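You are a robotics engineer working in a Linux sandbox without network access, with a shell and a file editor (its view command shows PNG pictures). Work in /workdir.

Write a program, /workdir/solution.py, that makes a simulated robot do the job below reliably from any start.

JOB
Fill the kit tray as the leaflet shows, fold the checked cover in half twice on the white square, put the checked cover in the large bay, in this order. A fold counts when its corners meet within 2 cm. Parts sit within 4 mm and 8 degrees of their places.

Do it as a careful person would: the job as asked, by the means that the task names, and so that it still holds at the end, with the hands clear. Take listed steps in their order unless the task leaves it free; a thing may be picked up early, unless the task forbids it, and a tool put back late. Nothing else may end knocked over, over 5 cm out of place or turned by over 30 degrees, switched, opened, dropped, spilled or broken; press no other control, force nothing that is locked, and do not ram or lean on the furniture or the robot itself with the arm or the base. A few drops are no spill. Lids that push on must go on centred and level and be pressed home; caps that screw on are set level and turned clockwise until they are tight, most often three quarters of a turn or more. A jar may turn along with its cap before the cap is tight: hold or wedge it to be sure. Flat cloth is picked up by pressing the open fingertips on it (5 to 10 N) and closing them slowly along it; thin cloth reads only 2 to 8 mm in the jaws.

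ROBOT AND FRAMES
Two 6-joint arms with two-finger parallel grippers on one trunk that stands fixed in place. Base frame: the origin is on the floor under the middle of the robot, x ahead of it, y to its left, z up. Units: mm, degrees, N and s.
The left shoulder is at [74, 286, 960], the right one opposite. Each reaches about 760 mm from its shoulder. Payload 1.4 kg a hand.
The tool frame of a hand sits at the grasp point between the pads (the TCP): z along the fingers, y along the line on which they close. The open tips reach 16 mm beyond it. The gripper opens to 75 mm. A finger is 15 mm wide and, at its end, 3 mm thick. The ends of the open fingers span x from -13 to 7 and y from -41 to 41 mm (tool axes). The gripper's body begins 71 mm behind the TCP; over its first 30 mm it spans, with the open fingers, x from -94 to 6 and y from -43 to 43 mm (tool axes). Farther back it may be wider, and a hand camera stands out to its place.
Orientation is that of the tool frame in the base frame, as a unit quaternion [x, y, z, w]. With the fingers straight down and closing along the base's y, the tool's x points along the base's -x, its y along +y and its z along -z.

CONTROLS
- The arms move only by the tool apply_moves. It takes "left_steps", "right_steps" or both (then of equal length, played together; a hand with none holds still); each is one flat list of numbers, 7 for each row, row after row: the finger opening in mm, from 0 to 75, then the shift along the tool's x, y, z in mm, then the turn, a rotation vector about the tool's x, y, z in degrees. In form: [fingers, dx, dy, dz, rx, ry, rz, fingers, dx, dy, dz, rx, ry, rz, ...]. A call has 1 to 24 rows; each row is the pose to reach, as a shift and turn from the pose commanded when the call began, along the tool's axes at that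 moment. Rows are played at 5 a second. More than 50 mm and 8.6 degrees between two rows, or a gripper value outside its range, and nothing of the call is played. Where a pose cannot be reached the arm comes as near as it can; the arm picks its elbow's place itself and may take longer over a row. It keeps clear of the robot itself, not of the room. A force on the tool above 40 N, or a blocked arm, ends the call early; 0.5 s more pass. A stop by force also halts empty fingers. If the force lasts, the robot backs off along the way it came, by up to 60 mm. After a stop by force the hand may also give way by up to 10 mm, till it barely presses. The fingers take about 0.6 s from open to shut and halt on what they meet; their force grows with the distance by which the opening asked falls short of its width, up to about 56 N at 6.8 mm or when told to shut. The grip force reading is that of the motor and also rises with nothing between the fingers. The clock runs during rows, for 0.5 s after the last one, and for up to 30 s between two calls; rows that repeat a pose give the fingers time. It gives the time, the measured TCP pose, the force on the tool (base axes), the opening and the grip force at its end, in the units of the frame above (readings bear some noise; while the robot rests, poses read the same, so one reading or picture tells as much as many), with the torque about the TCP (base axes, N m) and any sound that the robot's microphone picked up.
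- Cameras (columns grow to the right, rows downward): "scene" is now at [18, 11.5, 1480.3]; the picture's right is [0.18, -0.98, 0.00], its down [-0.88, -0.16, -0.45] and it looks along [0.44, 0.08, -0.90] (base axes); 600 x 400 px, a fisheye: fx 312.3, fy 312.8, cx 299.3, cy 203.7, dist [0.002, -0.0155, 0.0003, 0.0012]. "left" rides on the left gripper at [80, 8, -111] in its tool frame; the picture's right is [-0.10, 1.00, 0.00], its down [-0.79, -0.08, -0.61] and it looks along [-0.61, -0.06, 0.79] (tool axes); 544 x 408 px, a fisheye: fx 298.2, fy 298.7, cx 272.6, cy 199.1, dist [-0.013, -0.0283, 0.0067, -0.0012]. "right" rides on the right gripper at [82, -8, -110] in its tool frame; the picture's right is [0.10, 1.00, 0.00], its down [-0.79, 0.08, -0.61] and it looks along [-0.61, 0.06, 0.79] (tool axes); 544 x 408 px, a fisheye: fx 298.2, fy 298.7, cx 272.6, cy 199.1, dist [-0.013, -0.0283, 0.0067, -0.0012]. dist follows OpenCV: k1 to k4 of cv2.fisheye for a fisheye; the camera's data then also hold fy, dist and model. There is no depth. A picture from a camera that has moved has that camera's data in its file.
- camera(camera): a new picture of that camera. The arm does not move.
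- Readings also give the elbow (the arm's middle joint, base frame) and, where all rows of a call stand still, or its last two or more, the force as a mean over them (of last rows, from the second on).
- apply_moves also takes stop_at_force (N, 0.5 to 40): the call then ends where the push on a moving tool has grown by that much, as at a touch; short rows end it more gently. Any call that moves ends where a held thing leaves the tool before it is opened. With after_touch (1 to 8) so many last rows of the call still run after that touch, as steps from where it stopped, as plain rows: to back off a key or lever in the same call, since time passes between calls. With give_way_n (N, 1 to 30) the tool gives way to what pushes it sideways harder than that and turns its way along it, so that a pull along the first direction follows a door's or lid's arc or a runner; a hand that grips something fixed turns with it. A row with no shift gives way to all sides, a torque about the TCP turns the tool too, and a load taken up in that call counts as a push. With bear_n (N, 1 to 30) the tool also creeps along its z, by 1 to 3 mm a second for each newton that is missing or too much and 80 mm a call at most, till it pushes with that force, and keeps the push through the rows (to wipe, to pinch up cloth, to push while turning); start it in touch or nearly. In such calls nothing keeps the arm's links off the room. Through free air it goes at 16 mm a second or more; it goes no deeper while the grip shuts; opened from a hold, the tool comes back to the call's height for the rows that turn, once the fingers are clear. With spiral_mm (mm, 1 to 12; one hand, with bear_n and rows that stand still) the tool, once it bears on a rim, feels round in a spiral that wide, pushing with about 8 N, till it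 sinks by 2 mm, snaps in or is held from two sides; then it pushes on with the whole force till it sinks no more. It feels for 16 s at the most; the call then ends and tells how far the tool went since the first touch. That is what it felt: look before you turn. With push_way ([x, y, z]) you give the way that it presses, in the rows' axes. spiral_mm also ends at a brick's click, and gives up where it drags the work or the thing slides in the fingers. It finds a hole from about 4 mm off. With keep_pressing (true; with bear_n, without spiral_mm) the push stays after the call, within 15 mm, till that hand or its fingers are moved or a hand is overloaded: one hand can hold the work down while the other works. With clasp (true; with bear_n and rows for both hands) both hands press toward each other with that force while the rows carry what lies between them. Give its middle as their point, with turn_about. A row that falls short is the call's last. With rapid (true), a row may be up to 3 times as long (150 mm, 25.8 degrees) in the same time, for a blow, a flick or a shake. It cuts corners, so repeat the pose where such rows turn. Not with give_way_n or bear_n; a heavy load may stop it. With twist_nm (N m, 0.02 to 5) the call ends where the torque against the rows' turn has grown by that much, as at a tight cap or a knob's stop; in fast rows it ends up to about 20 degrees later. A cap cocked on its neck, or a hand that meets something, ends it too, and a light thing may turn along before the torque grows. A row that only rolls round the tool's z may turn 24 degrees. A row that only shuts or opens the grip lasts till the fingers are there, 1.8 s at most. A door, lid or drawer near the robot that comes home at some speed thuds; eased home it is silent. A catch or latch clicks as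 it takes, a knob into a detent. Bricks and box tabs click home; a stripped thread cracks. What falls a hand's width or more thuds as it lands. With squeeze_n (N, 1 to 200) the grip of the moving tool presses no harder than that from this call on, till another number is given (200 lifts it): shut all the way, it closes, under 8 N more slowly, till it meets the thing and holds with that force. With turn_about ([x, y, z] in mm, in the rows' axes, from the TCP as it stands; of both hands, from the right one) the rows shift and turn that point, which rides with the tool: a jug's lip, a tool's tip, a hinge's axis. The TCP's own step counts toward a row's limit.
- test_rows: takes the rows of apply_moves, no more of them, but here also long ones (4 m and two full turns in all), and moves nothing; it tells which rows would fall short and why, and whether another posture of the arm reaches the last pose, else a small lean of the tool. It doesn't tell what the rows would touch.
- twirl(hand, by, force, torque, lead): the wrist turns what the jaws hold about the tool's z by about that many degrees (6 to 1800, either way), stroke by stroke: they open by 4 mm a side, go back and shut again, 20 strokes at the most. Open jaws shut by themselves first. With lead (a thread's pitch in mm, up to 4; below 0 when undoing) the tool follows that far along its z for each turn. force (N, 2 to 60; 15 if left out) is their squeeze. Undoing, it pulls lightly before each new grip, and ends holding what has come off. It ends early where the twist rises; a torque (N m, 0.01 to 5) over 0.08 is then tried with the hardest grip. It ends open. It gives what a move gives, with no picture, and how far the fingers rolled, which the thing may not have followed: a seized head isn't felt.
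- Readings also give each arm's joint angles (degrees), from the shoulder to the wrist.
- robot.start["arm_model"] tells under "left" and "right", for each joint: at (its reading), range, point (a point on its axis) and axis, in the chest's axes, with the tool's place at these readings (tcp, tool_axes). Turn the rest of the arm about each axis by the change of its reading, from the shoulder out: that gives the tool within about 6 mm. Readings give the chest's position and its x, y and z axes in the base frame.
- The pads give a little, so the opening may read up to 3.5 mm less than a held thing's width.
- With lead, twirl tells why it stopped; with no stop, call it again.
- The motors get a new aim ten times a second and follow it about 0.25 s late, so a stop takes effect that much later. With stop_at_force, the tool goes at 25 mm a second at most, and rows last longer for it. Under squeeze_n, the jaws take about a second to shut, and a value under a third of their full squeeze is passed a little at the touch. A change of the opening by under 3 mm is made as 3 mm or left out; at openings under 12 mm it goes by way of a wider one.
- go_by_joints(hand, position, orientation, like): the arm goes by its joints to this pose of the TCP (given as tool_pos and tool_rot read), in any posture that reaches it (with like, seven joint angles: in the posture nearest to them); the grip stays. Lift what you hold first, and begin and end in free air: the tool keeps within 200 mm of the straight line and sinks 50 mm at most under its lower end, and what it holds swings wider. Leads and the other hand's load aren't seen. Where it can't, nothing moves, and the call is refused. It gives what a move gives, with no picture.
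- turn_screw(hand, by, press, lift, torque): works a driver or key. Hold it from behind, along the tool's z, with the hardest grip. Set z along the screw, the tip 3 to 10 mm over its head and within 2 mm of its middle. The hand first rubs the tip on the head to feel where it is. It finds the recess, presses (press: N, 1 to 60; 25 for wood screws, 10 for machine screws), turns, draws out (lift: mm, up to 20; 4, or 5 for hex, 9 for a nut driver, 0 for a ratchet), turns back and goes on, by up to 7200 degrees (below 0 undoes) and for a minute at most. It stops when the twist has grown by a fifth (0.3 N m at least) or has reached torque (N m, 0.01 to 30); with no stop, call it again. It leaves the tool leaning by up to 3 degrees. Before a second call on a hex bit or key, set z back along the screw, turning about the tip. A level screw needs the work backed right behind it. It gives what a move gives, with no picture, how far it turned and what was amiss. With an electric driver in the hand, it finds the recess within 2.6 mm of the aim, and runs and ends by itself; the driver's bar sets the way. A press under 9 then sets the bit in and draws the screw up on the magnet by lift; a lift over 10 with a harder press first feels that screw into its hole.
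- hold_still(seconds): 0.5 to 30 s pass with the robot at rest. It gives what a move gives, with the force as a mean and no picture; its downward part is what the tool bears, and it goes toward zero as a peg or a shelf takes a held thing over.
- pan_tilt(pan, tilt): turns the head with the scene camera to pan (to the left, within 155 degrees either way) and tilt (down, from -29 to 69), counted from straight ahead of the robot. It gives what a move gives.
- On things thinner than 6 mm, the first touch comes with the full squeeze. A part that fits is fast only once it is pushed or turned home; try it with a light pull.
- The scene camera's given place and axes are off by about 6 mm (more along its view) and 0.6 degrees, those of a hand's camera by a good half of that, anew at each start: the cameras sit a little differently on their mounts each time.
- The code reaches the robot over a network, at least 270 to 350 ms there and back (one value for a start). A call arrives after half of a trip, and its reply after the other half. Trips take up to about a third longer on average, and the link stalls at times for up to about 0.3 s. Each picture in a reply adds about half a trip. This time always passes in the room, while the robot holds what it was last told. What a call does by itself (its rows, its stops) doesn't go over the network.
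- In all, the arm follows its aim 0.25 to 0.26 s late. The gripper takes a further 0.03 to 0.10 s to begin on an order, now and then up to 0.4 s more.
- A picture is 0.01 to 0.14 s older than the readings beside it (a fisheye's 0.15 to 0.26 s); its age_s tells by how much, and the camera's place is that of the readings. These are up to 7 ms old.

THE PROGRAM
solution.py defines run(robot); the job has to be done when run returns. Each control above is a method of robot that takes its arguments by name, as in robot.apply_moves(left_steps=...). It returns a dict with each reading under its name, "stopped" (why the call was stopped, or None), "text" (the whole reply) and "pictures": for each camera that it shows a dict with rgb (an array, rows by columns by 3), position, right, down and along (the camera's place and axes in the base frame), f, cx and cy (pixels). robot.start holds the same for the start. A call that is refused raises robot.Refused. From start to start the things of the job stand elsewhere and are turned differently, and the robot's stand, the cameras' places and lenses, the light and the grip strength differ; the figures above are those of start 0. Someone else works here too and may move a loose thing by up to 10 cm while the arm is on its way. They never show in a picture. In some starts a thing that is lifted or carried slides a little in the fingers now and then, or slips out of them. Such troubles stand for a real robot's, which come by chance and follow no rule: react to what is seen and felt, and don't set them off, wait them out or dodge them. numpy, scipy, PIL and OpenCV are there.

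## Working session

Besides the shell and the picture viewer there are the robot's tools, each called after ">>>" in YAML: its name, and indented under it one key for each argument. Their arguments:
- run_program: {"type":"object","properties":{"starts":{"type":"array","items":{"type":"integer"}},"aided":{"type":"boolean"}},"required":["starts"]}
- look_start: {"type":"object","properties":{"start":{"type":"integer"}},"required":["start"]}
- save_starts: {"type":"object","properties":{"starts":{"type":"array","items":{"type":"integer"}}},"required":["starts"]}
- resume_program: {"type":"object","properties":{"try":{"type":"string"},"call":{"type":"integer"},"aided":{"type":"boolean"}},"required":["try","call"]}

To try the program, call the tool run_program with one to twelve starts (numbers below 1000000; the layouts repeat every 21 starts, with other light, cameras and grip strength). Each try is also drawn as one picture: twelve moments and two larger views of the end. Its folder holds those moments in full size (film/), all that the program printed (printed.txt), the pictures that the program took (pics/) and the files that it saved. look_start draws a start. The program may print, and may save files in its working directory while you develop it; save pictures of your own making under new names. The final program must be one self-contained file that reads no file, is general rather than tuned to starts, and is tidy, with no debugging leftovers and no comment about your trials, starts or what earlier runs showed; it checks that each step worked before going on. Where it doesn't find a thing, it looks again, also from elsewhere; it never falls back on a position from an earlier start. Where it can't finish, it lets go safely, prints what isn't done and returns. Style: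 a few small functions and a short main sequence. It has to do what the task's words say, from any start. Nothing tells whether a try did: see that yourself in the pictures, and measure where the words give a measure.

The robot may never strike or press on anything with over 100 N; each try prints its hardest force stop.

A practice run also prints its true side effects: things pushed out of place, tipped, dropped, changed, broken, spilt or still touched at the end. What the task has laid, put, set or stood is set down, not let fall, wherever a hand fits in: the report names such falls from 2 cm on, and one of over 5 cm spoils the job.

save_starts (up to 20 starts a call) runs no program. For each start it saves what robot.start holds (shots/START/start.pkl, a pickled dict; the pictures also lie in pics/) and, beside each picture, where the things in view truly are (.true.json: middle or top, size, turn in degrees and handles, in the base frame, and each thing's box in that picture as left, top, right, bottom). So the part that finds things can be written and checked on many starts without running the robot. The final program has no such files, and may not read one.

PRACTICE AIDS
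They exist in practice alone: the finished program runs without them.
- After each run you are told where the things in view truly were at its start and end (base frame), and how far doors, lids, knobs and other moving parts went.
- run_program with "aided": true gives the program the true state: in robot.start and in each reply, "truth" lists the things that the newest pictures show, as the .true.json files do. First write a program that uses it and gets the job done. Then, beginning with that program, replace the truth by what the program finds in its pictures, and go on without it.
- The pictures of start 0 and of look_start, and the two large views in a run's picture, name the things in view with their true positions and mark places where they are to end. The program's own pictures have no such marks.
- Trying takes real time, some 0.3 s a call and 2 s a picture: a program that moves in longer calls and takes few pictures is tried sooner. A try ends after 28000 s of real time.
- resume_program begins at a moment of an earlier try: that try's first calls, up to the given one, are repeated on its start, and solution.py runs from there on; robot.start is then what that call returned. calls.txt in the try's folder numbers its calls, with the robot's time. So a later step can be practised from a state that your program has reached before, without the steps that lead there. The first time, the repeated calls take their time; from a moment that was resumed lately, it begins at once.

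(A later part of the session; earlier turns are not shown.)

View /workdir/m.png

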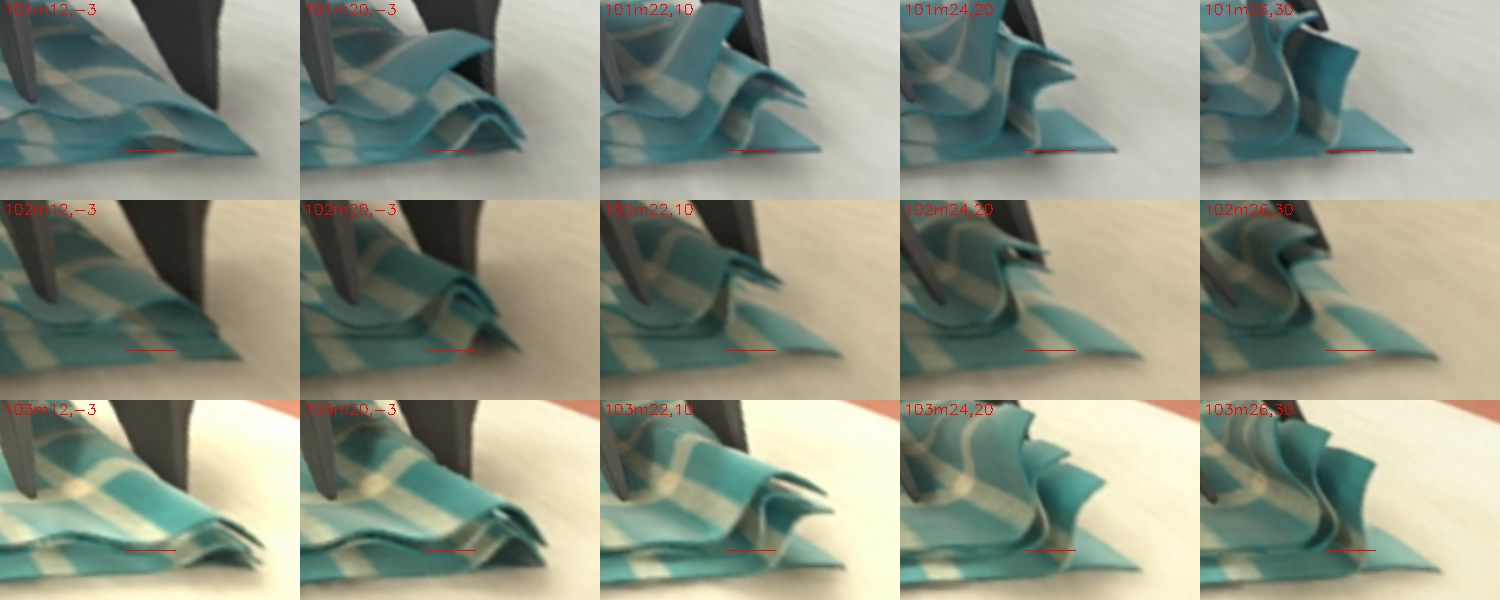

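```bash
cd /workdir && ls src exp dev && wc -l src/* exp/common.py exp/clothlib.py && cat src/a_geometry.py src/b_vision.py
```

```text
dev:
base0.py
build.sh
cam0.py
fing.pkl
fit0.py
fits12.pkl
kin_probe.py
layouts.py
lib.py
mont.py
mouth.py
mouth2.py
mouth3.py
plot.py
show.py
t1.py
t10.py
t11.py
t12.py
t13.py
t14.py
t15.py
t16.py
t17.py
t2.py
t20.py
t21.py
t22.py
t23.py
t24.py
t25.py
t26.py
t27.py
t28.py
t29.py
t3.py
t30.py
t31.py
t32.py
t33.py
t34.py
t35.py
t4.py
t40.py
t41.py
t5.py
t6.py
t7.py
t8.py
t9.py
trayviews.pkl
trayviews2.pkl
x.sh

exp:
cloth1.py
cloth2.py
cloth3.py
cloth4.py
cloth5.py
clothlib.py
collect.py
common.py
g1.py
g2.py
g3.py
g4.py
g5.py
g6.py
g7.py
g8.py
g9.py
h1.py
h1lib.py
h2.py
k1.py
k2.py
k3.py
k4.py
k5.py
k6.py
k7.py
k8.py
k9.py
probe.py

src:
a_geometry.py
b_vision.py
c_cover.py
d_bench.py
e_arm.py
f_calibrate.py
h_cloth.py
  107 src/a_geometry.py
  300 src/b_vision.py
   53 src/c_cover.py
   59 src/d_bench.py
  223 src/e_arm.py
   63 src/f_calibrate.py
  306 src/h_cloth.py
   46 exp/common.py
   34 exp/clothlib.py
 1191 total
"""Fill the kit tray, fold the checked cover twice and lay it in the large bay."""
from functools import lru_cache
from itertools import product

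import cv2
import numpy as np
from scipy import ndimage
from scipy.optimize import least_squares
from scipy.spatial.distance import cdist
from scipy.spatial.transform import Rotation

TABLE = 740.0
UP = np.array([0.0, 0.0, 1.0])


class Trouble(Exception):
    """A step did not work out."""


# ---------------------------------------------------------------- geometry

def turn(vector):
    return Rotation.from_rotvec(vector, degrees=True).as_matrix()


def turn_of(matrix):
    return Rotation.from_matrix(matrix).as_rotvec(degrees=True)


def about(axis, degrees):
    c, s = np.cos(np.radians(degrees)), np.sin(np.radians(degrees))
    i, j = (axis + 1) % 3, (axis + 2) % 3
    m = np.zeros(np.shape(c) + (3, 3))
    m[..., axis, axis], m[..., i, i], m[..., i, j], m[..., j, i], m[..., j, j] = 1, c, -s, s, c
    return m


def dot(a, b):
    return (a * b).sum(-1)


def norm(v):
    return np.linalg.norm(v, axis=-1)


def unit(v):
    return v / (norm(v)[..., None] + 1e-12)


def heading(v):
    return np.degrees(np.arctan2(v[..., 1], v[..., 0]))


def wrap(degrees):
    return (degrees + 180) % 360 - 180


def at(xy, height=0.0):
    """The point that lies so high over the table at xy."""
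    return np.array([xy[0], xy[1], TABLE + height])


DOWN = np.diag([-1.0, 1.0, -1.0])


def facing(yaw, tilt=0.0):
    """Fingers down, jaws level, the hand's camera looking toward yaw and the tips leaning that way by tilt."""
    return about(2, yaw) @ about(1, -tilt) @ DOWN


# ---------------------------------------------------------------- kinematics

SHOULDER = {'left': np.array([60.0, 300.0, 960.0]), 'right': np.array([60.0, -300.0, 960.0])}
WRIST = np.array([44.0, 0.0, 166.3])
UPPER_ARM, FOREARM = 264.0, np.array([245.0, 0.0, 60.0])
LOWEST = np.array([-115.0, -60.0, 20.0, -85.0, -85.0, -114.0])
HIGHEST = np.array([115.0, 114.0, 165.0, 85.0, 85.0, 114.0])


def links(q):
    """Elbow, wrist and TCP from the shoulder, and the tool's axes, at the joint angles q (or at many such)."""
    yaw, lift, bend, pitch, side, roll = np.moveaxis(q, -1, 0)
    r = about(2, yaw)
    elbow = 20 * r[..., 0] + (r @ about(1, lift))[..., 2] * UPPER_ARM
    wrist = elbow + r @ about(1, lift + bend - 90) @ FOREARM
    r = r @ about(1, lift + bend + pitch - 180)
    tool = r @ about(0, side) @ about(2, roll) @ DOWN
    return elbow, wrist, wrist - 74 * r[..., 2] + tool @ WRIST, tool


def solve(p, r):
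    """The joint angles that put the TCP at p from the shoulder; a straight arm where it is too far."""
    w = p - r @ WRIST
    yaw = heading(w)
    m = about(2, -yaw) @ r @ DOWN
    pitch, side, roll = np.degrees([np.arctan2(m[..., 0, 2], m[..., 2, 2]), -np.arcsin(np.clip(m[..., 1, 2], -1, 1)),
                                    np.arctan2(m[..., 1, 0], m[..., 1, 1])])
    out, up = norm(w[..., :2]) - 20 + 74 * np.sin(np.radians(pitch)), w[..., 2] + 74 * np.cos(np.radians(pitch))
    fore = norm(FOREARM)
    bend = np.arccos(np.clip((out ** 2 + up ** 2 - UPPER_ARM ** 2 - fore ** 2) / (2 * UPPER_ARM * fore), -1, 1))
    lift = np.degrees(np.arctan2(out, up) - np.arctan2(fore * np.sin(bend), UPPER_ARM + fore * np.cos(bend)))
    elbow = np.degrees(bend + np.arctan2(FOREARM[2], FOREARM[0]))
    return np.stack([yaw, lift, elbow, pitch + 180 - lift - elbow, side, roll], -1)


def in_range(q, margin=0.0):
    return ((q > LOWEST + margin) & (q < HIGHEST - margin)).all(-1)


# ---------------------------------------------------------------- pictures

class View:
    """A fisheye picture and the pose (p, r) of its camera. red and blue are logs of their ratio to green."""

    def __init__(self, picture):
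        self.rgb = np.asarray(picture['rgb'], np.float32)
        self.p = np.array(picture['position'], float)
        self.r = Rotation.from_matrix(np.array([picture[k] for k in ('right', 'down', 'along')]).T).as_matrix()
        self.focal = np.array([picture['f'], picture['fy']])
        self.centre = np.array([picture['cx'], picture['cy']])
        self.dist = np.array(picture['dist'])
        self.soft = cv2.GaussianBlur(self.rgb, (0, 0), 0.7)
        red, green, blue = np.moveaxis(np.log(self.soft + 6), 2, 0)
        self.red, self.blue, self.light = red - green, blue - green, self.soft.max(2)

    def stretch(self, angle):
        s, k = angle * angle, self.dist
        return 1 + s * (k[0] + s * (k[1] + s * (k[2] + s * k[3])))

    def pixels(self, points):
        """Where points in the camera's own axes show."""
        off = np.hypot(points[..., 0], points[..., 1]) + 1e-9
        angle = np.minimum(np.arctan2(off, points[..., 2]), 1.4)
        return points[..., :2] * (angle * self.stretch(angle) / off)[..., None] * self.focal + self.centre

    def own(self, points):
        return (np.asarray(points, float) - self.p) @ self.r

    def project(self, points):
        return self.pixels(self.own(points))

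    def rays(self, pixels):
        m = (np.asarray(pixels, float) - self.centre) / self.focal
        angle = off = norm(m) + 1e-9
        for _ in range(6):
            angle = off / self.stretch(angle)
        return np.concatenate([m * (np.sin(angle) / off)[..., None], np.cos(angle)[..., None]], -1) @ self.r.T

    def on_level(self, pixels, height):
        rays = self.rays(pixels)
        return self.p + rays * ((TABLE + height - self.p[2]) / rays[..., 2])[..., None]


def sample(image, pixels):
    """The image at the pixels; zero outside it."""
    flat = pixels.astype(np.float32).reshape(-1, pixels.shape[-2], 2)
    return cv2.remap(image, flat, None, cv2.INTER_LINEAR).reshape(pixels.shape[:-1] + image.shape[2:])


def blur(image, sigma):
    return cv2.GaussianBlur(image.astype(np.float32), (0, 0), sigma)


def disc(radius):
    return cv2.getStructuringElement(cv2.MORPH_ELLIPSE, (2 * radius + 1, 2 * radius + 1))


def grow(mask, radius):
    return cv2.dilate(mask.astype(np.uint8), disc(radius)) > 0


def shrink(mask, radius):
    return cv2.erode(mask.astype(np.uint8), disc(radius)) > 0


def dark(view):
    """The robot's own dark grey, and the black corners of the picture."""
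    rgb = blur(view.rgb, 1.2)
    top = rgb.max(2)
    return grow(shrink(((top - rgb.min(2) < 0.25 * top) & (top < 135)) | (top < 35), 1), 1)


def wood(view):
    return (view.red + view.blue < 0.08) & (view.red - view.blue > 0.33) & (view.red > 0) & (view.light > 50)


def table_red(view):
    return (view.red + view.blue > 0.1) & (view.red > 0.22) & (view.blue < 0.05)


def white(view):
    return (view.soft.min(2) > 0.7 * view.light) & (view.light > 115)


def teal(view):
    return (view.red < -0.28) & (abs(view.blue) < 0.3) & (view.light > 40)


# An outline is an array of samples: a point, a point farther along the edge and a point on its darker side.

def straight(a, b, outward, spacing=6.0):
    a, b = np.array(a, float), np.array(b, float)
    n = max(2, int(norm(b - a) / spacing))
    points = a + (b - a) * ((np.arange(n) + 0.5) / n)[:, None]
    return np.stack([points, points + 0.2 * unit(b - a), points + 0.2 * np.array(outward)], 1)


def circle(centre, radius, outward=1, n=36):
    a = np.arange(n) * 2 * np.pi / n
    spokes = np.stack([np.cos(a), np.sin(a), 0 * a], 1)
    points = np.array(centre) + radius * spokes
    return np.stack([points, points + 0.2 * np.cross(UP, spokes), points + 0.2 * outward * spokes], 1)


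def edge_points(view, shade, outline, span, usable):
    """For each sample, the sharpest fall of shade within span pixels across it: place, normal, whether found."""
    seen = view.pixels(outline)
    start, along = seen[:, 0], unit(seen[:, 1] - seen[:, 0])
    across = along[:, ::-1] * [-1, 1]
    across *= np.sign((across * (seen[:, 2] - start)).sum(1))[:, None]
    steps = np.arange(-span - 1, span + 1.01, 0.5)
    spots = start[:, None] + across[:, None] * steps[:, None]
    profile = sum(sample(shade, spots + k * along[:, None]) for k in (-1, 0, 1)) / 3
    fall = profile[:, :-2] - profile[:, 2:]
    best, rows = fall[:, 1:-1].argmax(1) + 1, np.arange(len(fall))
    before, peak, after = fall[rows, best - 1], fall[rows, best], fall[rows, best + 1]
    offset = steps[best + 1] + 0.25 * (before - after) / np.minimum(before - 2 * peak + after, -1e-6)
    visible = sample(usable, start[None])[0] > 0.99
    return start + across * offset[:, None], across, visible & (peak >= np.maximum(before, after)) & (peak > 0.02), visible


def fit_outline(view, shade, model, spread, spans, usable):
    """Fit the numbers of model, zero to within spread, to the edges. Gives them and each sample's fit and sight."""
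    x = np.zeros(len(spread))
    usable = usable.astype(np.float32)
    for span in spans:
        targets, across, found, visible = edge_points(view, shade, model(x), span, usable)

        def misses(y):
            return ((view.pixels(model(y)[:, 0]) - targets) * across).sum(1)
        slopes = np.stack([(misses(x + 0.01 * e) - misses(x)) / 0.01 for e in np.eye(len(x))], 1)
        for _ in range(4):
            miss = misses(x)
            weights = found / (1 + (miss / (0.25 * span)) ** 2) / span ** 2
            prior = 1 / np.array(spread, float) ** 2
            x = x - np.linalg.solve(slopes.T @ (slopes * weights[:, None]) + np.diag(prior),
                                    slopes.T @ (weights * miss) + prior * x)
    return x, found & (abs(misses(x)) < 0.8), visible


def brightness(view):
    light = view.soft[..., 1] ** 1.5
    return light / (1.5 * blur(light, 12) + 10)


# ---------------------------------------------------------------- the tray

TRAY_HALF = np.array([100.0, 163.0])
WALL_TOP, CUP_TOP, PEG_TOP, FLOOR = 26.0, 19.0, 36.0, 5.0
WALLS = [((-98, -161), (-98, 161)), ((98, -161), (98, 161)), ((-98, -161), (98, -161)), ((-98, 161), (98, 161)),
         ((-98, 31), (98, 31))]
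CUPS = [((0, 66), 13.8), ((-64, 66), 27.1), ((-64, 128), 24.95)]
PEGS = [(64, 128), (64, 66), (0, 128)]


def tray_outline(half=2.0):
    """Both edges of the light tops of the walls and cups, about the tray's middle on the table."""
    parts = []
    for a, b in WALLS:
        a, b = np.array([*a, WALL_TOP]), np.array([*b, WALL_TOP])
        along = unit(b - a)
        for side in (np.cross(UP, along), -np.cross(UP, along)):
            parts.append(straight(a + 4 * along + half * side, b - 4 * along + half * side, side))
    for centre, radius in CUPS:
        parts += [circle([*centre, CUP_TOP], radius + s * half, s) for s in (1, -1)]
    return np.concatenate(parts)


TRAY_EDGES, TRAY_RIDGES = tray_outline(), tray_outline(0.0)[::3, 0]


def fit_tray(view, p, r, spans, usable):
    """Refine the tray's pose (p, r) in the camera's axes. Also gives the share and count of the edges that fit."""
    def model(x):
        return TRAY_EDGES @ (r @ turn(x[3:])).T + p + x[:3]
    x, good, visible = fit_outline(view, brightness(view), model, [30] * 3 + [8] * 3, spans, usable)
    return p + x[:3], r @ turn(x[3:]), good.sum() / max(visible.sum(), 1), good.sum()


def ridges(view, width):
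    light = np.log(view.soft[..., 1] + 10)
    return np.minimum(cv2.morphologyEx(light, cv2.MORPH_TOPHAT, disc(width)), 0.2) * wood(view)


def search_tray(view, p, r, usable):
    """The tray's pose in a hand camera's axes, where the camera may point some degrees off."""
    ridge = blur(ridges(view, 5) * usable, 2.5)
    grid = np.arange(-9, 9.1, 0.75)
    guesses = []
    for roll in np.arange(-7.5, 7.6, 1.5):
        spins = turn([(a, b, roll) for a in grid for b in grid])
        scores = sample(ridge, view.pixels((TRAY_RIDGES @ r.T + p) @ spins.transpose(0, 2, 1))).sum(1)
        guesses += [(scores[i], spins[i]) for i in np.argsort(-scores)[:1]]
    guesses.sort(key=lambda guess: -guess[0])
    fits = [fit_tray(view, spin @ p, spin @ r, (6, 5, 4, 3, 2, 2), usable) for _, spin in guesses[:3]]
    return max(fits, key=lambda fit: fit[3])


# ---------------------------------------------------------------- the table as the head sees it

SQUARE_HALF = 182.0
LEAFLET = np.array([[-96.0, -210, 0], [-96, 210, 0], [58, 210, 265], [58, -210, 265]])


def placed(points, place):
    """Points of a thing that stands on the table at place = (x, y, yaw)."""
    return points @ about(2, place[2]).T + at(place)


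def rectangle(half_x, half_y, height=0.0):
    return np.array([[-half_x, -half_y, height], [-half_x, half_y, height], [half_x, half_y, height],
                     [half_x, -half_y, height]])


def border(corners, spacing=6.0):
    """The outline of a flat, light polygon."""
    middle = corners.mean(0)
    return np.concatenate([straight(a, b, unit((a + b) / 2 - middle), spacing)
                           for a, b in zip(corners, np.roll(corners, -1, 0))])


def scan(view, terms, low, high, steps):
    """The place (x, y, yaw) from low to high at which the terms (image, points) add up highest, and that sum."""
    low, high, steps = (np.array(a, float) for a in (low, high, steps))
    for _ in range(2):
        xs, ys, yaws = (np.arange(a, b + 1e-6, step) for a, b, step in zip(low, high, steps))
        spots = np.stack(np.meshgrid(xs, ys, [TABLE], indexing='ij'), -1).reshape(-1, 1, 3)
        scores = np.array([sum(sample(image, view.project(spots + points @ about(2, yaw).T)).mean(1)
                               for image, points in terms) for yaw in yaws])
        i, j = np.unravel_index(scores.argmax(), scores.shape)
        best = np.array([*spots[j, 0, :2], yaws[i]])
        reach = steps * (high > low)
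        low, high, steps = best - reach, best + reach, steps / 4
    return best, scores.max()


def scan_shape(view, inside, outside, corners, low, high, steps):
    """Find a polygon that has one thing just inside its border and another just outside."""
    rim = border(corners, 45)
    out = 70 * (rim[:, 2] - rim[:, 0])
    return scan(view, [(blur(inside, 1.5), rim[:, 0] - out), (blur(outside, 1.5), rim[:, 0] + out)], low, high, steps)


def scan_tray(view):
    return scan_shape(view, wood(view), ~wood(view), rectangle(*TRAY_HALF, 20), (180, -480, -24), (640, 160, 24),
                      (12, 12, 6))


def scan_table(view):
    """The places of the tray, the white square and the leaflet's stand."""
    tray, sure = scan_tray(view)
    square, surer = scan_shape(view, white(view) + 0.6 * grow(teal(view), 2), table_red(view),
                               rectangle(SQUARE_HALF, SQUARE_HALF), (250, -100, -6), (620, 500, 6), (12, 12, 6))
    if min(sure, surer) < 1.2:
        raise Trouble('the tray or the white square is not in sight')
    leaflet, _ = scan_shape(view, white(view), ~white(view), LEAFLET, (square[0] + 200, -250, -6),
                            (square[0] + 500, 500, 6), (12, 12, 6))
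    return tray, square, leaflet


def level_head(view, tray, square):
    """Correct the head camera's pose by the tray's and the square's edges. Gives the correction and both places."""
    edges = border(rectangle(SQUARE_HALF, SQUARE_HALF))

    def model(x):
        points = np.concatenate([placed(TRAY_EDGES[::2], tray + x[6:9]), placed(edges, square + x[9:])])
        return (points - view.p - x[:3]) @ turn(x[3:6]) @ view.r
    usable = ~grow(teal(view), 4) & ~grow(dark(view), 2)
    x, _, _ = fit_outline(view, brightness(view), model, [6, 6, 9, .6, .6, .6] + [10, 10, 2] * 2,
                          (3, 2, 2, 1.5, 1.5), usable)
    return x[:6], tray + x[6:9], square + x[9:]


# ---------------------------------------------------------------- the gripper in its own camera

def finger_outline(width):
    tip, knee, root = np.array([[6.7, 2.8, 14.4], [7.0, 7.4, -12.8], [7.0, 20.3, -44.0]])
    inner, heel, back = np.array([[6.7, 0.0, 14.4], [-7.0, 0.1, 14.7], [-45.0, 0.8, -37.0]])
    edges = [(tip, knee, (0, -1, 0), 2.5), (knee, root, (0, -1, 0), 2.2), (inner, heel, (0, 1, 0), 2.5),
             (heel, back, (0, 1, 0), 3.5), (inner, tip, (-1, 0, -1), 0.7)]
    one = np.concatenate([straight(0.9 * a + 0.1 * b, 0.1 * a + 0.9 * b, side, step) for a, b, side, step in edges])
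    one = one + [0, width / 2, 0]
    return np.concatenate([one, one * [1, -1, 1]])


def fit_mount(view, p, r, width):
    """Where the camera, given as (p, r) in the tool's axes, really sits, by the fingers' outline in its picture."""
    edges = finger_outline(width)
    shade = view.light / 150
    grid = np.arange(-12, 12.1, 1.5)
    shifts = np.stack(np.meshgrid(grid, grid, grid), -1).reshape(-1, 1, 3)
    soft, inward = blur(shade, 1.2), 6 * (edges[:, 2] - edges[:, 0])
    contrast = sum(s * sample(soft, view.pixels((edges[:, 0] - s * inward - p - shifts) @ r)) for s in (1, -1))
    p = p + shifts[np.minimum(contrast, 0.4).mean(1).argmax(), 0]
    x, good, _ = fit_outline(view, shade, lambda x: (edges - p - x[:3]) @ turn(x[3:]) @ r, [3] * 3 + [0.2] * 3,
                             (3, 2, 2, 2), np.ones(shade.shape))
    return p + x[:3], good.mean()
```

```bash
cd /workdir && cat src/c_cover.py src/d_bench.py src/e_arm.py src/f_calibrate.py
```

```text
# ---------------------------------------------------------------- finding the cover

def from_above(view, image, middle, half, step, height=2.0):
    """The image as it would show straight from above on a level round middle, and the places of its pixels."""
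    offsets = np.arange(-half, half + 0.1, step)
    grid = at(middle, height) + np.stack(np.meshgrid(offsets, offsets, [0], indexing='ij'), -1)[:, :, 0]
    return sample(image.astype(np.float32), view.project(grid)), grid


class Cover:
    """The cover as it lies near middle: its outline, four corners (anticlockwise), sides and how well it fills them."""

    def __init__(self, view, middle):
        shade, grid = from_above(view, -view.red * (abs(view.blue) < 0.35), middle, 400, 1.5)
        mask = shrink(grow(shade > 0.19, 16), 16)
        contours = cv2.findContours(mask.astype(np.uint8), cv2.RETR_EXTERNAL, cv2.CHAIN_APPROX_NONE)[0]
        if not contours or max(map(cv2.contourArea, contours)) < 3000:
            raise Trouble('the cover is not in sight')
        columns, rows = max(contours, key=cv2.contourArea)[:, 0].T
        self.outline = grid[rows, columns] - 2 * UP
        flat = self.outline[:, :2].astype(np.float32)
        box = np.array([at(xy) for xy in cv2.boxPoints(cv2.minAreaRect(flat))])
        self.middle = box.mean(0)
        box = np.array(sorted(box, key=lambda corner: heading(corner - self.middle)))
        self.sides = np.sort(norm(box[:2] - box[1:3]))
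        self.filled = cv2.contourArea(flat) / self.sides.prod()
        self.corners = np.array([self.corner(box[k], box[k - 1], box[k - 3]) for k in range(4)])

    def corner(self, near, before, after):
        """Where the edges meet that run from near the one point toward the other two."""
        axes = unit(np.array([before, after]) - near)
        own = (self.outline - near) @ axes.T
        lines = []
        for along, across in (own.T, own.T[::-1]):
            edge = (along > across + 10) & (along < 75) & (across < 35)
            lines.append(np.polyfit(along[edge], across[edge], 1) if edge.sum() > 8 else (0, 0))
        (a, b), (c, d) = lines
        return near + np.linalg.solve([[-a, 1], [1, -c]], [b, d]) @ axes

    def tip(self, way):
        """The corner that sticks out farthest along way, and the way in from it."""
        near = self.outline[(self.outline @ way).argmax()]
        inward = unit(self.outline[abs(norm(self.outline - near) - 45) < 10].mean(0) - near)
        corner = self.corner(near, *(near + about(2, side) @ inward for side in (45, -45)))
        return corner, inward

    def crossing(self, point, way):
        """Where a line from a point within the cover leaves it."""
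        offsets = self.outline - point
        edge = (abs(offsets @ np.cross(UP, way)) < 12) & (offsets @ way > 0)
        return point + way * np.median(offsets[edge] @ way)


# ---------------------------------------------------------------- keeping clear

@lru_cache
def hand_balls(opening):
    """Balls (x, y, z, radius) that cover the fingers, the gripper's body and its camera, in the tool's axes."""
    levels, back, thick = np.array([[-62, -44, -37, -13, 15.5], [-94, -94, -46, -28, -8], [20.3, 20.3, 17, 7.4, 2.8]])
    balls = [(x, side * (opening / 2 + t), z, 0) for z in (15.5, 11, 6, 0, -6, -13, -21, -29, -37, -44, -62)
             for x in np.linspace(np.interp(z, levels, back), 7, 4) for t in (0, np.interp(z, levels, thick))
             for side in (1, -1)]
    balls += [(x, y, z, 10) for x in (-84, -60, -30, -4) for y in (-33, 0, 33) for z in (-68, -95)]
    balls += [(x, 0, -130, 14) for x in (15, 38, 61)]
    return np.array(balls + [(-44, 0, -125, 42), (-44, 0, -166, 40), (92, 0, -123, 23)], float)


def gap_between(a, b):
    return (cdist(a[:, :3], b[:, :3]) - a[:, 3:] - b[:, 3]).min()


class Bench:
    """What stands on the table: places (x, y, yaw) of the fixtures, and the parts by name."""

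    def __init__(self, robot):
        self.robot, self.head_error = robot, np.zeros(6)
        self.tray = self.square = self.leaflet = None
        self.parts, self.arms = {}, []

    def look(self, park=True):
        """The head's view of the table, with the arms out of its way."""
        for arm in self.arms * park:
            arm.park()
        view = View(self.robot.camera(camera='scene')['pictures']['scene'])
        view.p, view.r = view.p + self.head_error[:3], turn(self.head_error[3:]) @ view.r
        return view

    def posts(self, but):
        """Upright obstacles as rows (x, y of one end, x, y of the other, radius, height)."""
        shapes = [(a, b, 2, WALL_TOP) for a, b in WALLS] + [(c, c, radius + 2, CUP_TOP) for c, radius in CUPS]
        shapes += [(c, c, 5, PEG_TOP) for c in PEGS]
        posts = [(*placed(np.array([*a, 0]), self.tray)[:2], *placed(np.array([*b, 0]), self.tray)[:2], *size)
                 for a, b, *size in shapes]
        return np.array(posts + [part.post() for name, part in self.parts.items() if name != but], float)

    def clearance(self, balls, but=None):
        """The least room that the balls leave to the table and all on it but one part."""
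        points, radii = balls[:, :3] - TABLE * UP, balls[:, 3]
        room = points[:, 2]
        if self.tray is not None:
            posts = self.posts(but)
            offset, span = points[:, None, :2] - posts[:, :2], posts[:, 2:4] - posts[:, :2]
            share = np.clip((offset * span).sum(2) / ((span * span).sum(1) + 1e-9), 0, 1)
            beside, above = norm(offset - share[..., None] * span) - posts[:, 4], points[:, 2:] - posts[:, 5]
            gaps = np.where((beside > 0) & (above > 0), np.hypot(beside, above), np.maximum(beside, above))
            own = (balls[:, :3] - at(self.leaflet)) @ about(2, self.leaflet[2])
            front = (own - LEAFLET[0]) @ unit(np.cross(LEAFLET[3] - LEAFLET[0], [0, 1, 0]))
            stand = np.max([front, abs(own[:, 1]) - LEAFLET[1, 1], own[:, 2] - LEAFLET[2, 2]], 0)
            room = np.min([room, gaps.min(1), stand - 8], 0)
        return (room - radii).min()


# ---------------------------------------------------------------- the arms

SLACK = np.array([0.145, 0.055, 0.015, 0.03, 0.06, 0.05])
STIFFNESS = np.array([1.25, 1.25, 1.25, 0.18, 0.18, 0.18])  # N m per degree
# Joint offsets, shoulder shift, shoulder lean, sag and the camera's turn on its mount: as is usual, and how unsure.
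USUAL_ERRORS = np.array([0] * 9 + [-0.1, -0.9] + [0.6] * 4 + [0] * 3, float)
ERROR_SPREAD = np.array([1, 1, 1, 3.5, 3.5, 3.5] + [15, 12, 5] + [0.35, 0.5] + [0.2] * 4 + [0.3] * 3)


def sag(q, errors):
    """How far each link truly stands from its motor's angle."""
    elbow, wrist, p, r = links(q)
    out = unit(wrist * [1, 1, 0])
    hand = p + r @ [-44, 0, -90]
    pitched = about(2, q[..., 0]) @ about(1, q[..., 1:4].sum(-1) - 180)
    arm = hand - wrist + 74 * pitched[..., 2]
    load = np.zeros(q.shape)
    load[..., 1] = dot(0.25 * elbow + 0.4 * wrist + 0.35 * hand, out) / 400
    load[..., 2] = dot(0.55 * wrist + 0.45 * hand - elbow, out) / 300
    load[..., 3] = dot(hand - wrist, out) / 100
    load[..., 4] = (arm[..., 0] * pitched[..., 1, 0] - arm[..., 1] * pitched[..., 0, 0]) / 100
    return errors[:6] + load * [0, *errors[11:15], 0]


def strain(q, force):
    """How far beyond q the soft joints have to be aimed for the fingertips to push with this force."""
    _, _, p, r = links(q + np.degrees(0.001) * np.eye(7, 6))
    tips = p + 15 * r[..., 2]
    return (tips[:6] - tips[6]) @ force / STIFFNESS


class Arm:
    """One arm. q holds its joint angles as read; poses are true ones, by the calibration in errors and mount."""

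    def __init__(self, robot, side, bench):
        self.robot, self.side, self.bench, self.base = robot, side, bench, SHOULDER[side]
        bench.arms.append(self)
        self.load = np.zeros((0, 4))
        self.errors = USUAL_ERRORS.copy()
        self.lag = np.zeros((2, 6))
        self.opening, self.q = 75.0, None
        self.read(robot.start)
        self.sent = p, r = links(self.q)[2:]
        view = View(robot.start['pictures'][side])
        self.mount = (view.p - self.base - p) @ r, r.T @ view.r

    def read(self, reply):
        self.reply = reply
        motors = solve(np.array(reply[self.side + '_tool_pos']) - self.base,
                       Rotation.from_quat(reply[self.side + '_tool_rot']).as_matrix())
        self.q = motors if self.q is None else np.clip(self.q, motors - SLACK, motors + SLACK)
        self.width = reply[self.side + '_width']
        self.force = np.array(reply[self.side + '_wrist_force'])

    def pose(self, q=None):
        q = self.q if q is None else q
        p, r = links(q + sag(q, self.errors))[2:]
        lean = about(0, self.errors[9]) @ about(1, self.errors[10])
        return p @ lean.T + self.base + self.errors[6:9], lean @ r

    def angles(self, p, r):
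        lean = about(0, self.errors[9]) @ about(1, self.errors[10])
        true = solve((p - self.base - self.errors[6:9]) @ lean, lean.T @ r)
        return true - sag(true - sag(true, self.errors), self.errors)

    def camera_pose(self, q=None):
        p, r = self.pose(q)
        return p + r @ self.mount[0], r @ turn(self.errors[15:]) @ self.mount[1]

    def look(self):
        view = View(self.robot.camera(camera=self.side)['pictures'][self.side])
        view.p, view.r = self.camera_pose()
        return view

    def line(self, p, r, step=40.0, count=None):
        p0, r0 = self.pose()
        spin = turn_of(r0.T @ r)
        n = count or int(max(1, np.ceil(norm(p - p0) / step), np.ceil(norm(spin) / 6)))
        return [(p0 + (p - p0) * k / n, r0 @ turn(spin * k / n)) for k in range(1, n + 1)]

    def friction(self, q, way):
        """How far ahead of q each joint has to be aimed to move that way."""
        reach = norm(links(q)[2][:2])
        half = np.array([0.4, 0.42 + 0.00225 * reach, 0.87, 0.82, 0.82, 0.79])
        learnt = np.where(way > 0, self.lag[0], np.where(way < 0, self.lag[1], self.lag.mean(0)))
        return way * (half + SLACK) - [0, 0.15, 0.25, 0, 0, 0] + learnt

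    def aims(self, path):
        """The joint angles to command so that the joints, which stick, follow the path."""
        held, ways = self.q, []
        for q in path:
            ways.append(np.sign(q - held) * (abs(q - held) > 0.12))
            held = np.where(ways[-1] != 0, q, held)
        for order in (1, -1):
            last = np.zeros(6)
            for way in ways[::order]:
                last = way[:] = np.where(way != 0, way, last)
        self.way = ways[-1]
        return [q + self.friction(q, way) for q, way in zip(path, ways)]

    def follow(self, path, opening=None, rest=1, learn=True, **options):
        aims = self.aims(path)
        play({self: aims + aims[-1:] * rest}, {self: opening}, **options)
        if learn:
            miss = np.clip(path[-1] - self.q, -0.8, 0.8)
            self.lag[0] += 0.4 * miss * (self.way > 0)
            self.lag[1] += 0.4 * miss * (self.way < 0)

    def move(self, p, r, step=40.0, **options):
        self.follow([self.angles(*pose) for pose in self.line(p, r, step)], **options)

    def balls(self, q, opening=75.0, true=True):
        """Balls that cover hand and forearm: where they truly are, or where the robot's controller takes them to be."""
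        elbow, wrist, p, r = links(q)
        p, r = self.pose(q) if true else (p + self.base, r)
        hand = hand_balls(opening)
        forearm = [(*(self.base + wrist + (elbow - wrist) * k), 45) for k in (0, 0.25, 0.5, 0.75)]
        return np.concatenate([np.column_stack([hand[:, :3] @ r.T + p, hand[:, 3]]), forearm])

    def room(self, q, opening=None, but=None):
        """How far the arm, with its load, stays from the things on the table at the joint angles q."""
        p, r = self.pose(q)
        load = np.column_stack([self.load[:, :3] @ r.T + p, self.load[:, 3]])
        balls = self.balls(q, self.opening if opening is None else opening)
        return self.bench.clearance(np.concatenate([balls, load]), but)

    def apart(self, q):
        """How far the arm stays from the other one at the joint angles q."""
        return min(gap_between(self.balls(q), arm.balls(arm.q)) for arm in self.bench.arms if arm is not self)

    def reaches(self, q, margin=3.0):
        """Whether the joints can take these angles, clear of the robot's own body."""
        if not in_range(q, margin):
            return False
        x, y, z, radii = self.balls(q, true=False).T
        ledge, shoulder = np.max([x - 172, z - 862, abs(y) - 465], 0), np.hypot(x - 60, abs(y) - 300) - 60
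        return bool((np.minimum(ledge, shoulder) > radii).all())

    def raised(self, q):
        """The same hand, higher up and not far out."""
        p, r = self.pose(q)
        out = (p - self.base) * [1, 1, 0]
        p = self.base + unit(out) * np.clip(norm(out), 300, 400) + UP * (max(p[2], TABLE + 190) - self.base[2])
        return np.clip(self.angles(p, r), LOWEST + 5, HIGHEST - 5)

    def travel(self, q, rest=1, **options):
        """Go to the joint angles q by the shortest of some ways that keeps clear of the things on the table."""
        up, over = self.raised(self.q), self.raised(q)

        def room(x):
            return min(self.room(x), self.apart(x))
        wanted = min(30, room(self.q) - 2, room(q) - 2)
        ways = []
        for stops in ([q], [over, q], [up, q], [up, over, q]):
            path = [self.q]
            for stop in stops:
                path += list(np.linspace(path[-1], stop, int(abs(stop - path[-1]).max() / 4) + 2)[1:])
            ways.append((min(room(x) - 20 * (not self.reaches(x, -3)) for x in path[1:]), path[1:]))
            if ways[-1][0] >= wanted:
                break
        self.follow(max(ways, key=lambda way: way[0])[1], rest=rest, **options)

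    def park(self):
        side = np.sign(self.base[1])
        q = self.angles(np.array([240, 610 * side, 990]), facing(50 * side, 12))
        if abs(q - self.q).max() > 4:
            self.travel(q)

    def settle(self, p, r, within=0.8, tries=4, **options):
        """Move to the pose, and again while the joints stick too far from it."""
        for _ in range(tries):
            self.move(p, r, rest=2, **options)
            if norm(self.pose()[0] - p) < within or self.reply['stopped']:
                break

    def reset_aim(self):
        """Command the pose that the arm is in, so that it is known again what the next rows count from."""
        self.sent = p, r = links(self.q)[2:]
        try:
            self.read(self.robot.go_by_joints(hand=self.side, position=(p + self.base).tolist(),
                                              orientation=Rotation.from_matrix(r).as_quat().tolist(),
                                              like=list(self.reply[self.side + '_joint angles'])))
        except self.robot.Refused:
            pass


def play(aims, openings, **options):
    """Send the arms' aims, of equal count, as rows; steps that are too long for a row are divided."""
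    arms = list(aims)
    rows = {arm: [] for arm in arms}
    last = {arm: arm.sent for arm in arms}
    for k in range(len(aims[arms[0]])):
        goal = {arm: links(aims[arm][k])[2:] for arm in arms}
        spin = {arm: turn_of(last[arm][1].T @ goal[arm][1]) for arm in arms}
        n = int(max(max(norm(goal[arm][0] - last[arm][0]) / 49, norm(spin[arm]) / 8.4) for arm in arms)) + 1
        for arm in arms:
            opening = openings.get(arm)
            if opening is not None:
                arm.opening = float(opening[min(k, len(opening) - 1)] if np.ndim(opening) else opening)
            p, r = last[arm]
            rows[arm] += [(p + (goal[arm][0] - p) * i / n, r @ turn(spin[arm] * i / n), arm.opening)
                          for i in range(1, n + 1)]
        last = goal
    for first in range(0, len(rows[arms[0]]), 24):
        steps = {}
        for arm in arms:
            p0, r0 = arm.sent
            chunk = rows[arm][first:first + 24]
            steps[arm.side + '_steps'] = [float(x) for p, r, opening in chunk
                                          for x in (opening, *(p - p0) @ r0, *turn_of(r0.T @ r))]
            arm.sent = chunk[-1][:2]
        reply = arms[0].robot.apply_moves(**steps, **options)
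        for arm in arms:
            arm.read(reply)
            if reply['stopped']:
                arm.sent = links(arm.q)[2:]
            elif arm.side + ' hand out of reach' in reply['text']:
                arm.reset_aim()
        if reply['stopped']:
            break
    return reply


# ---------------------------------------------------------------- calibration

def lookouts(arm, tray, count=9):
    """Joint angles, as unlike as can be, from which the hand's camera sees the tray from a safe height."""
    dice = np.random.default_rng(0)
    options = []
    for _ in range(1500):
        r = facing(dice.uniform(-120, 120), dice.uniform(-10, 35)) @ about(0, dice.uniform(-12, 12))
        camera = placed(np.array([0, 50, 20]), tray) - r @ [-0.45, 0, 0.89] * dice.uniform(200, 380)
        p = camera - r @ arm.mount[0]
        farthest = tray[0] + (200 if p[1] < tray[1] - 80 else 110)
        if 875 < p[2] < 1050 and 270 < p[0] < farthest and camera[0] > 220 and camera[2] > 905:
            options.append(arm.angles(p, r))
    options = np.array([q for q in options if in_range(q, 12)])
    scaled = options * [2.5, 1, 1, 0.7, 0.7, 0.4]
    chosen = [norm(scaled - scaled.mean(0)).argmin()]
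    while len(chosen) < count:
        chosen.append(norm(scaled[:, None] - scaled[chosen]).min(1).argmax())
    route = [chosen.pop(0)]
    while chosen:
        route.append(chosen.pop(norm(options[chosen] - options[route[-1]]).argmin()))
    return options[route]


def fit_errors(arm, sights, tray):
    """Set the arm's errors so that its camera sees the tray where it did. Gives the misses, in mm."""
    def misses(errors):
        arm.errors = errors
        rows = []
        for q, (p, r) in sights:
            camera, axes = arm.camera_pose(q)
            rows.append([*camera + axes @ p - at(tray), *5 * turn_of(axes @ r @ about(2, -tray[2]))])
        return np.array(rows)
    fit = least_squares(lambda e: np.concatenate([misses(e).ravel() / 0.7, (e - USUAL_ERRORS) / ERROR_SPREAD]),
                        arm.errors, loss='soft_l1', x_scale=ERROR_SPREAD, ftol=1e-4)
    return norm(misses(fit.x))


def unhidden(view):
    usable = ~grow(dark(view), 3)
    usable[:3] = usable[-3:] = usable[:, :3] = usable[:, -3:] = False
    return usable


def calibrate(arm, tray):
    """Learn the arm's errors and its camera's mount from several looks at the tray. True if they agree."""
    sights, shots = [], []
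    for q in lookouts(arm, tray):
        arm.travel(q, rest=3)
        view = arm.look()
        shots.append(view.rgb)
        p, r, share, count = search_tray(view, view.own(at(tray)), view.r.T @ about(2, tray[2]), unhidden(view))
        if share > 0.6 and count > 200:
            sights.append((arm.q, (p, r)))
            fit_errors(arm, sights, tray)
    view.light = blur(np.percentile(shots, 75, axis=0).max(2), 0.7)
    mount, share = fit_mount(view, *arm.mount, 75.0)
    if len(sights) < 6 or share < 0.6:
        return False
    arm.mount = mount, arm.mount[1]
    return np.sort(fit_errors(arm, sights, tray))[-2] < 3.5
```

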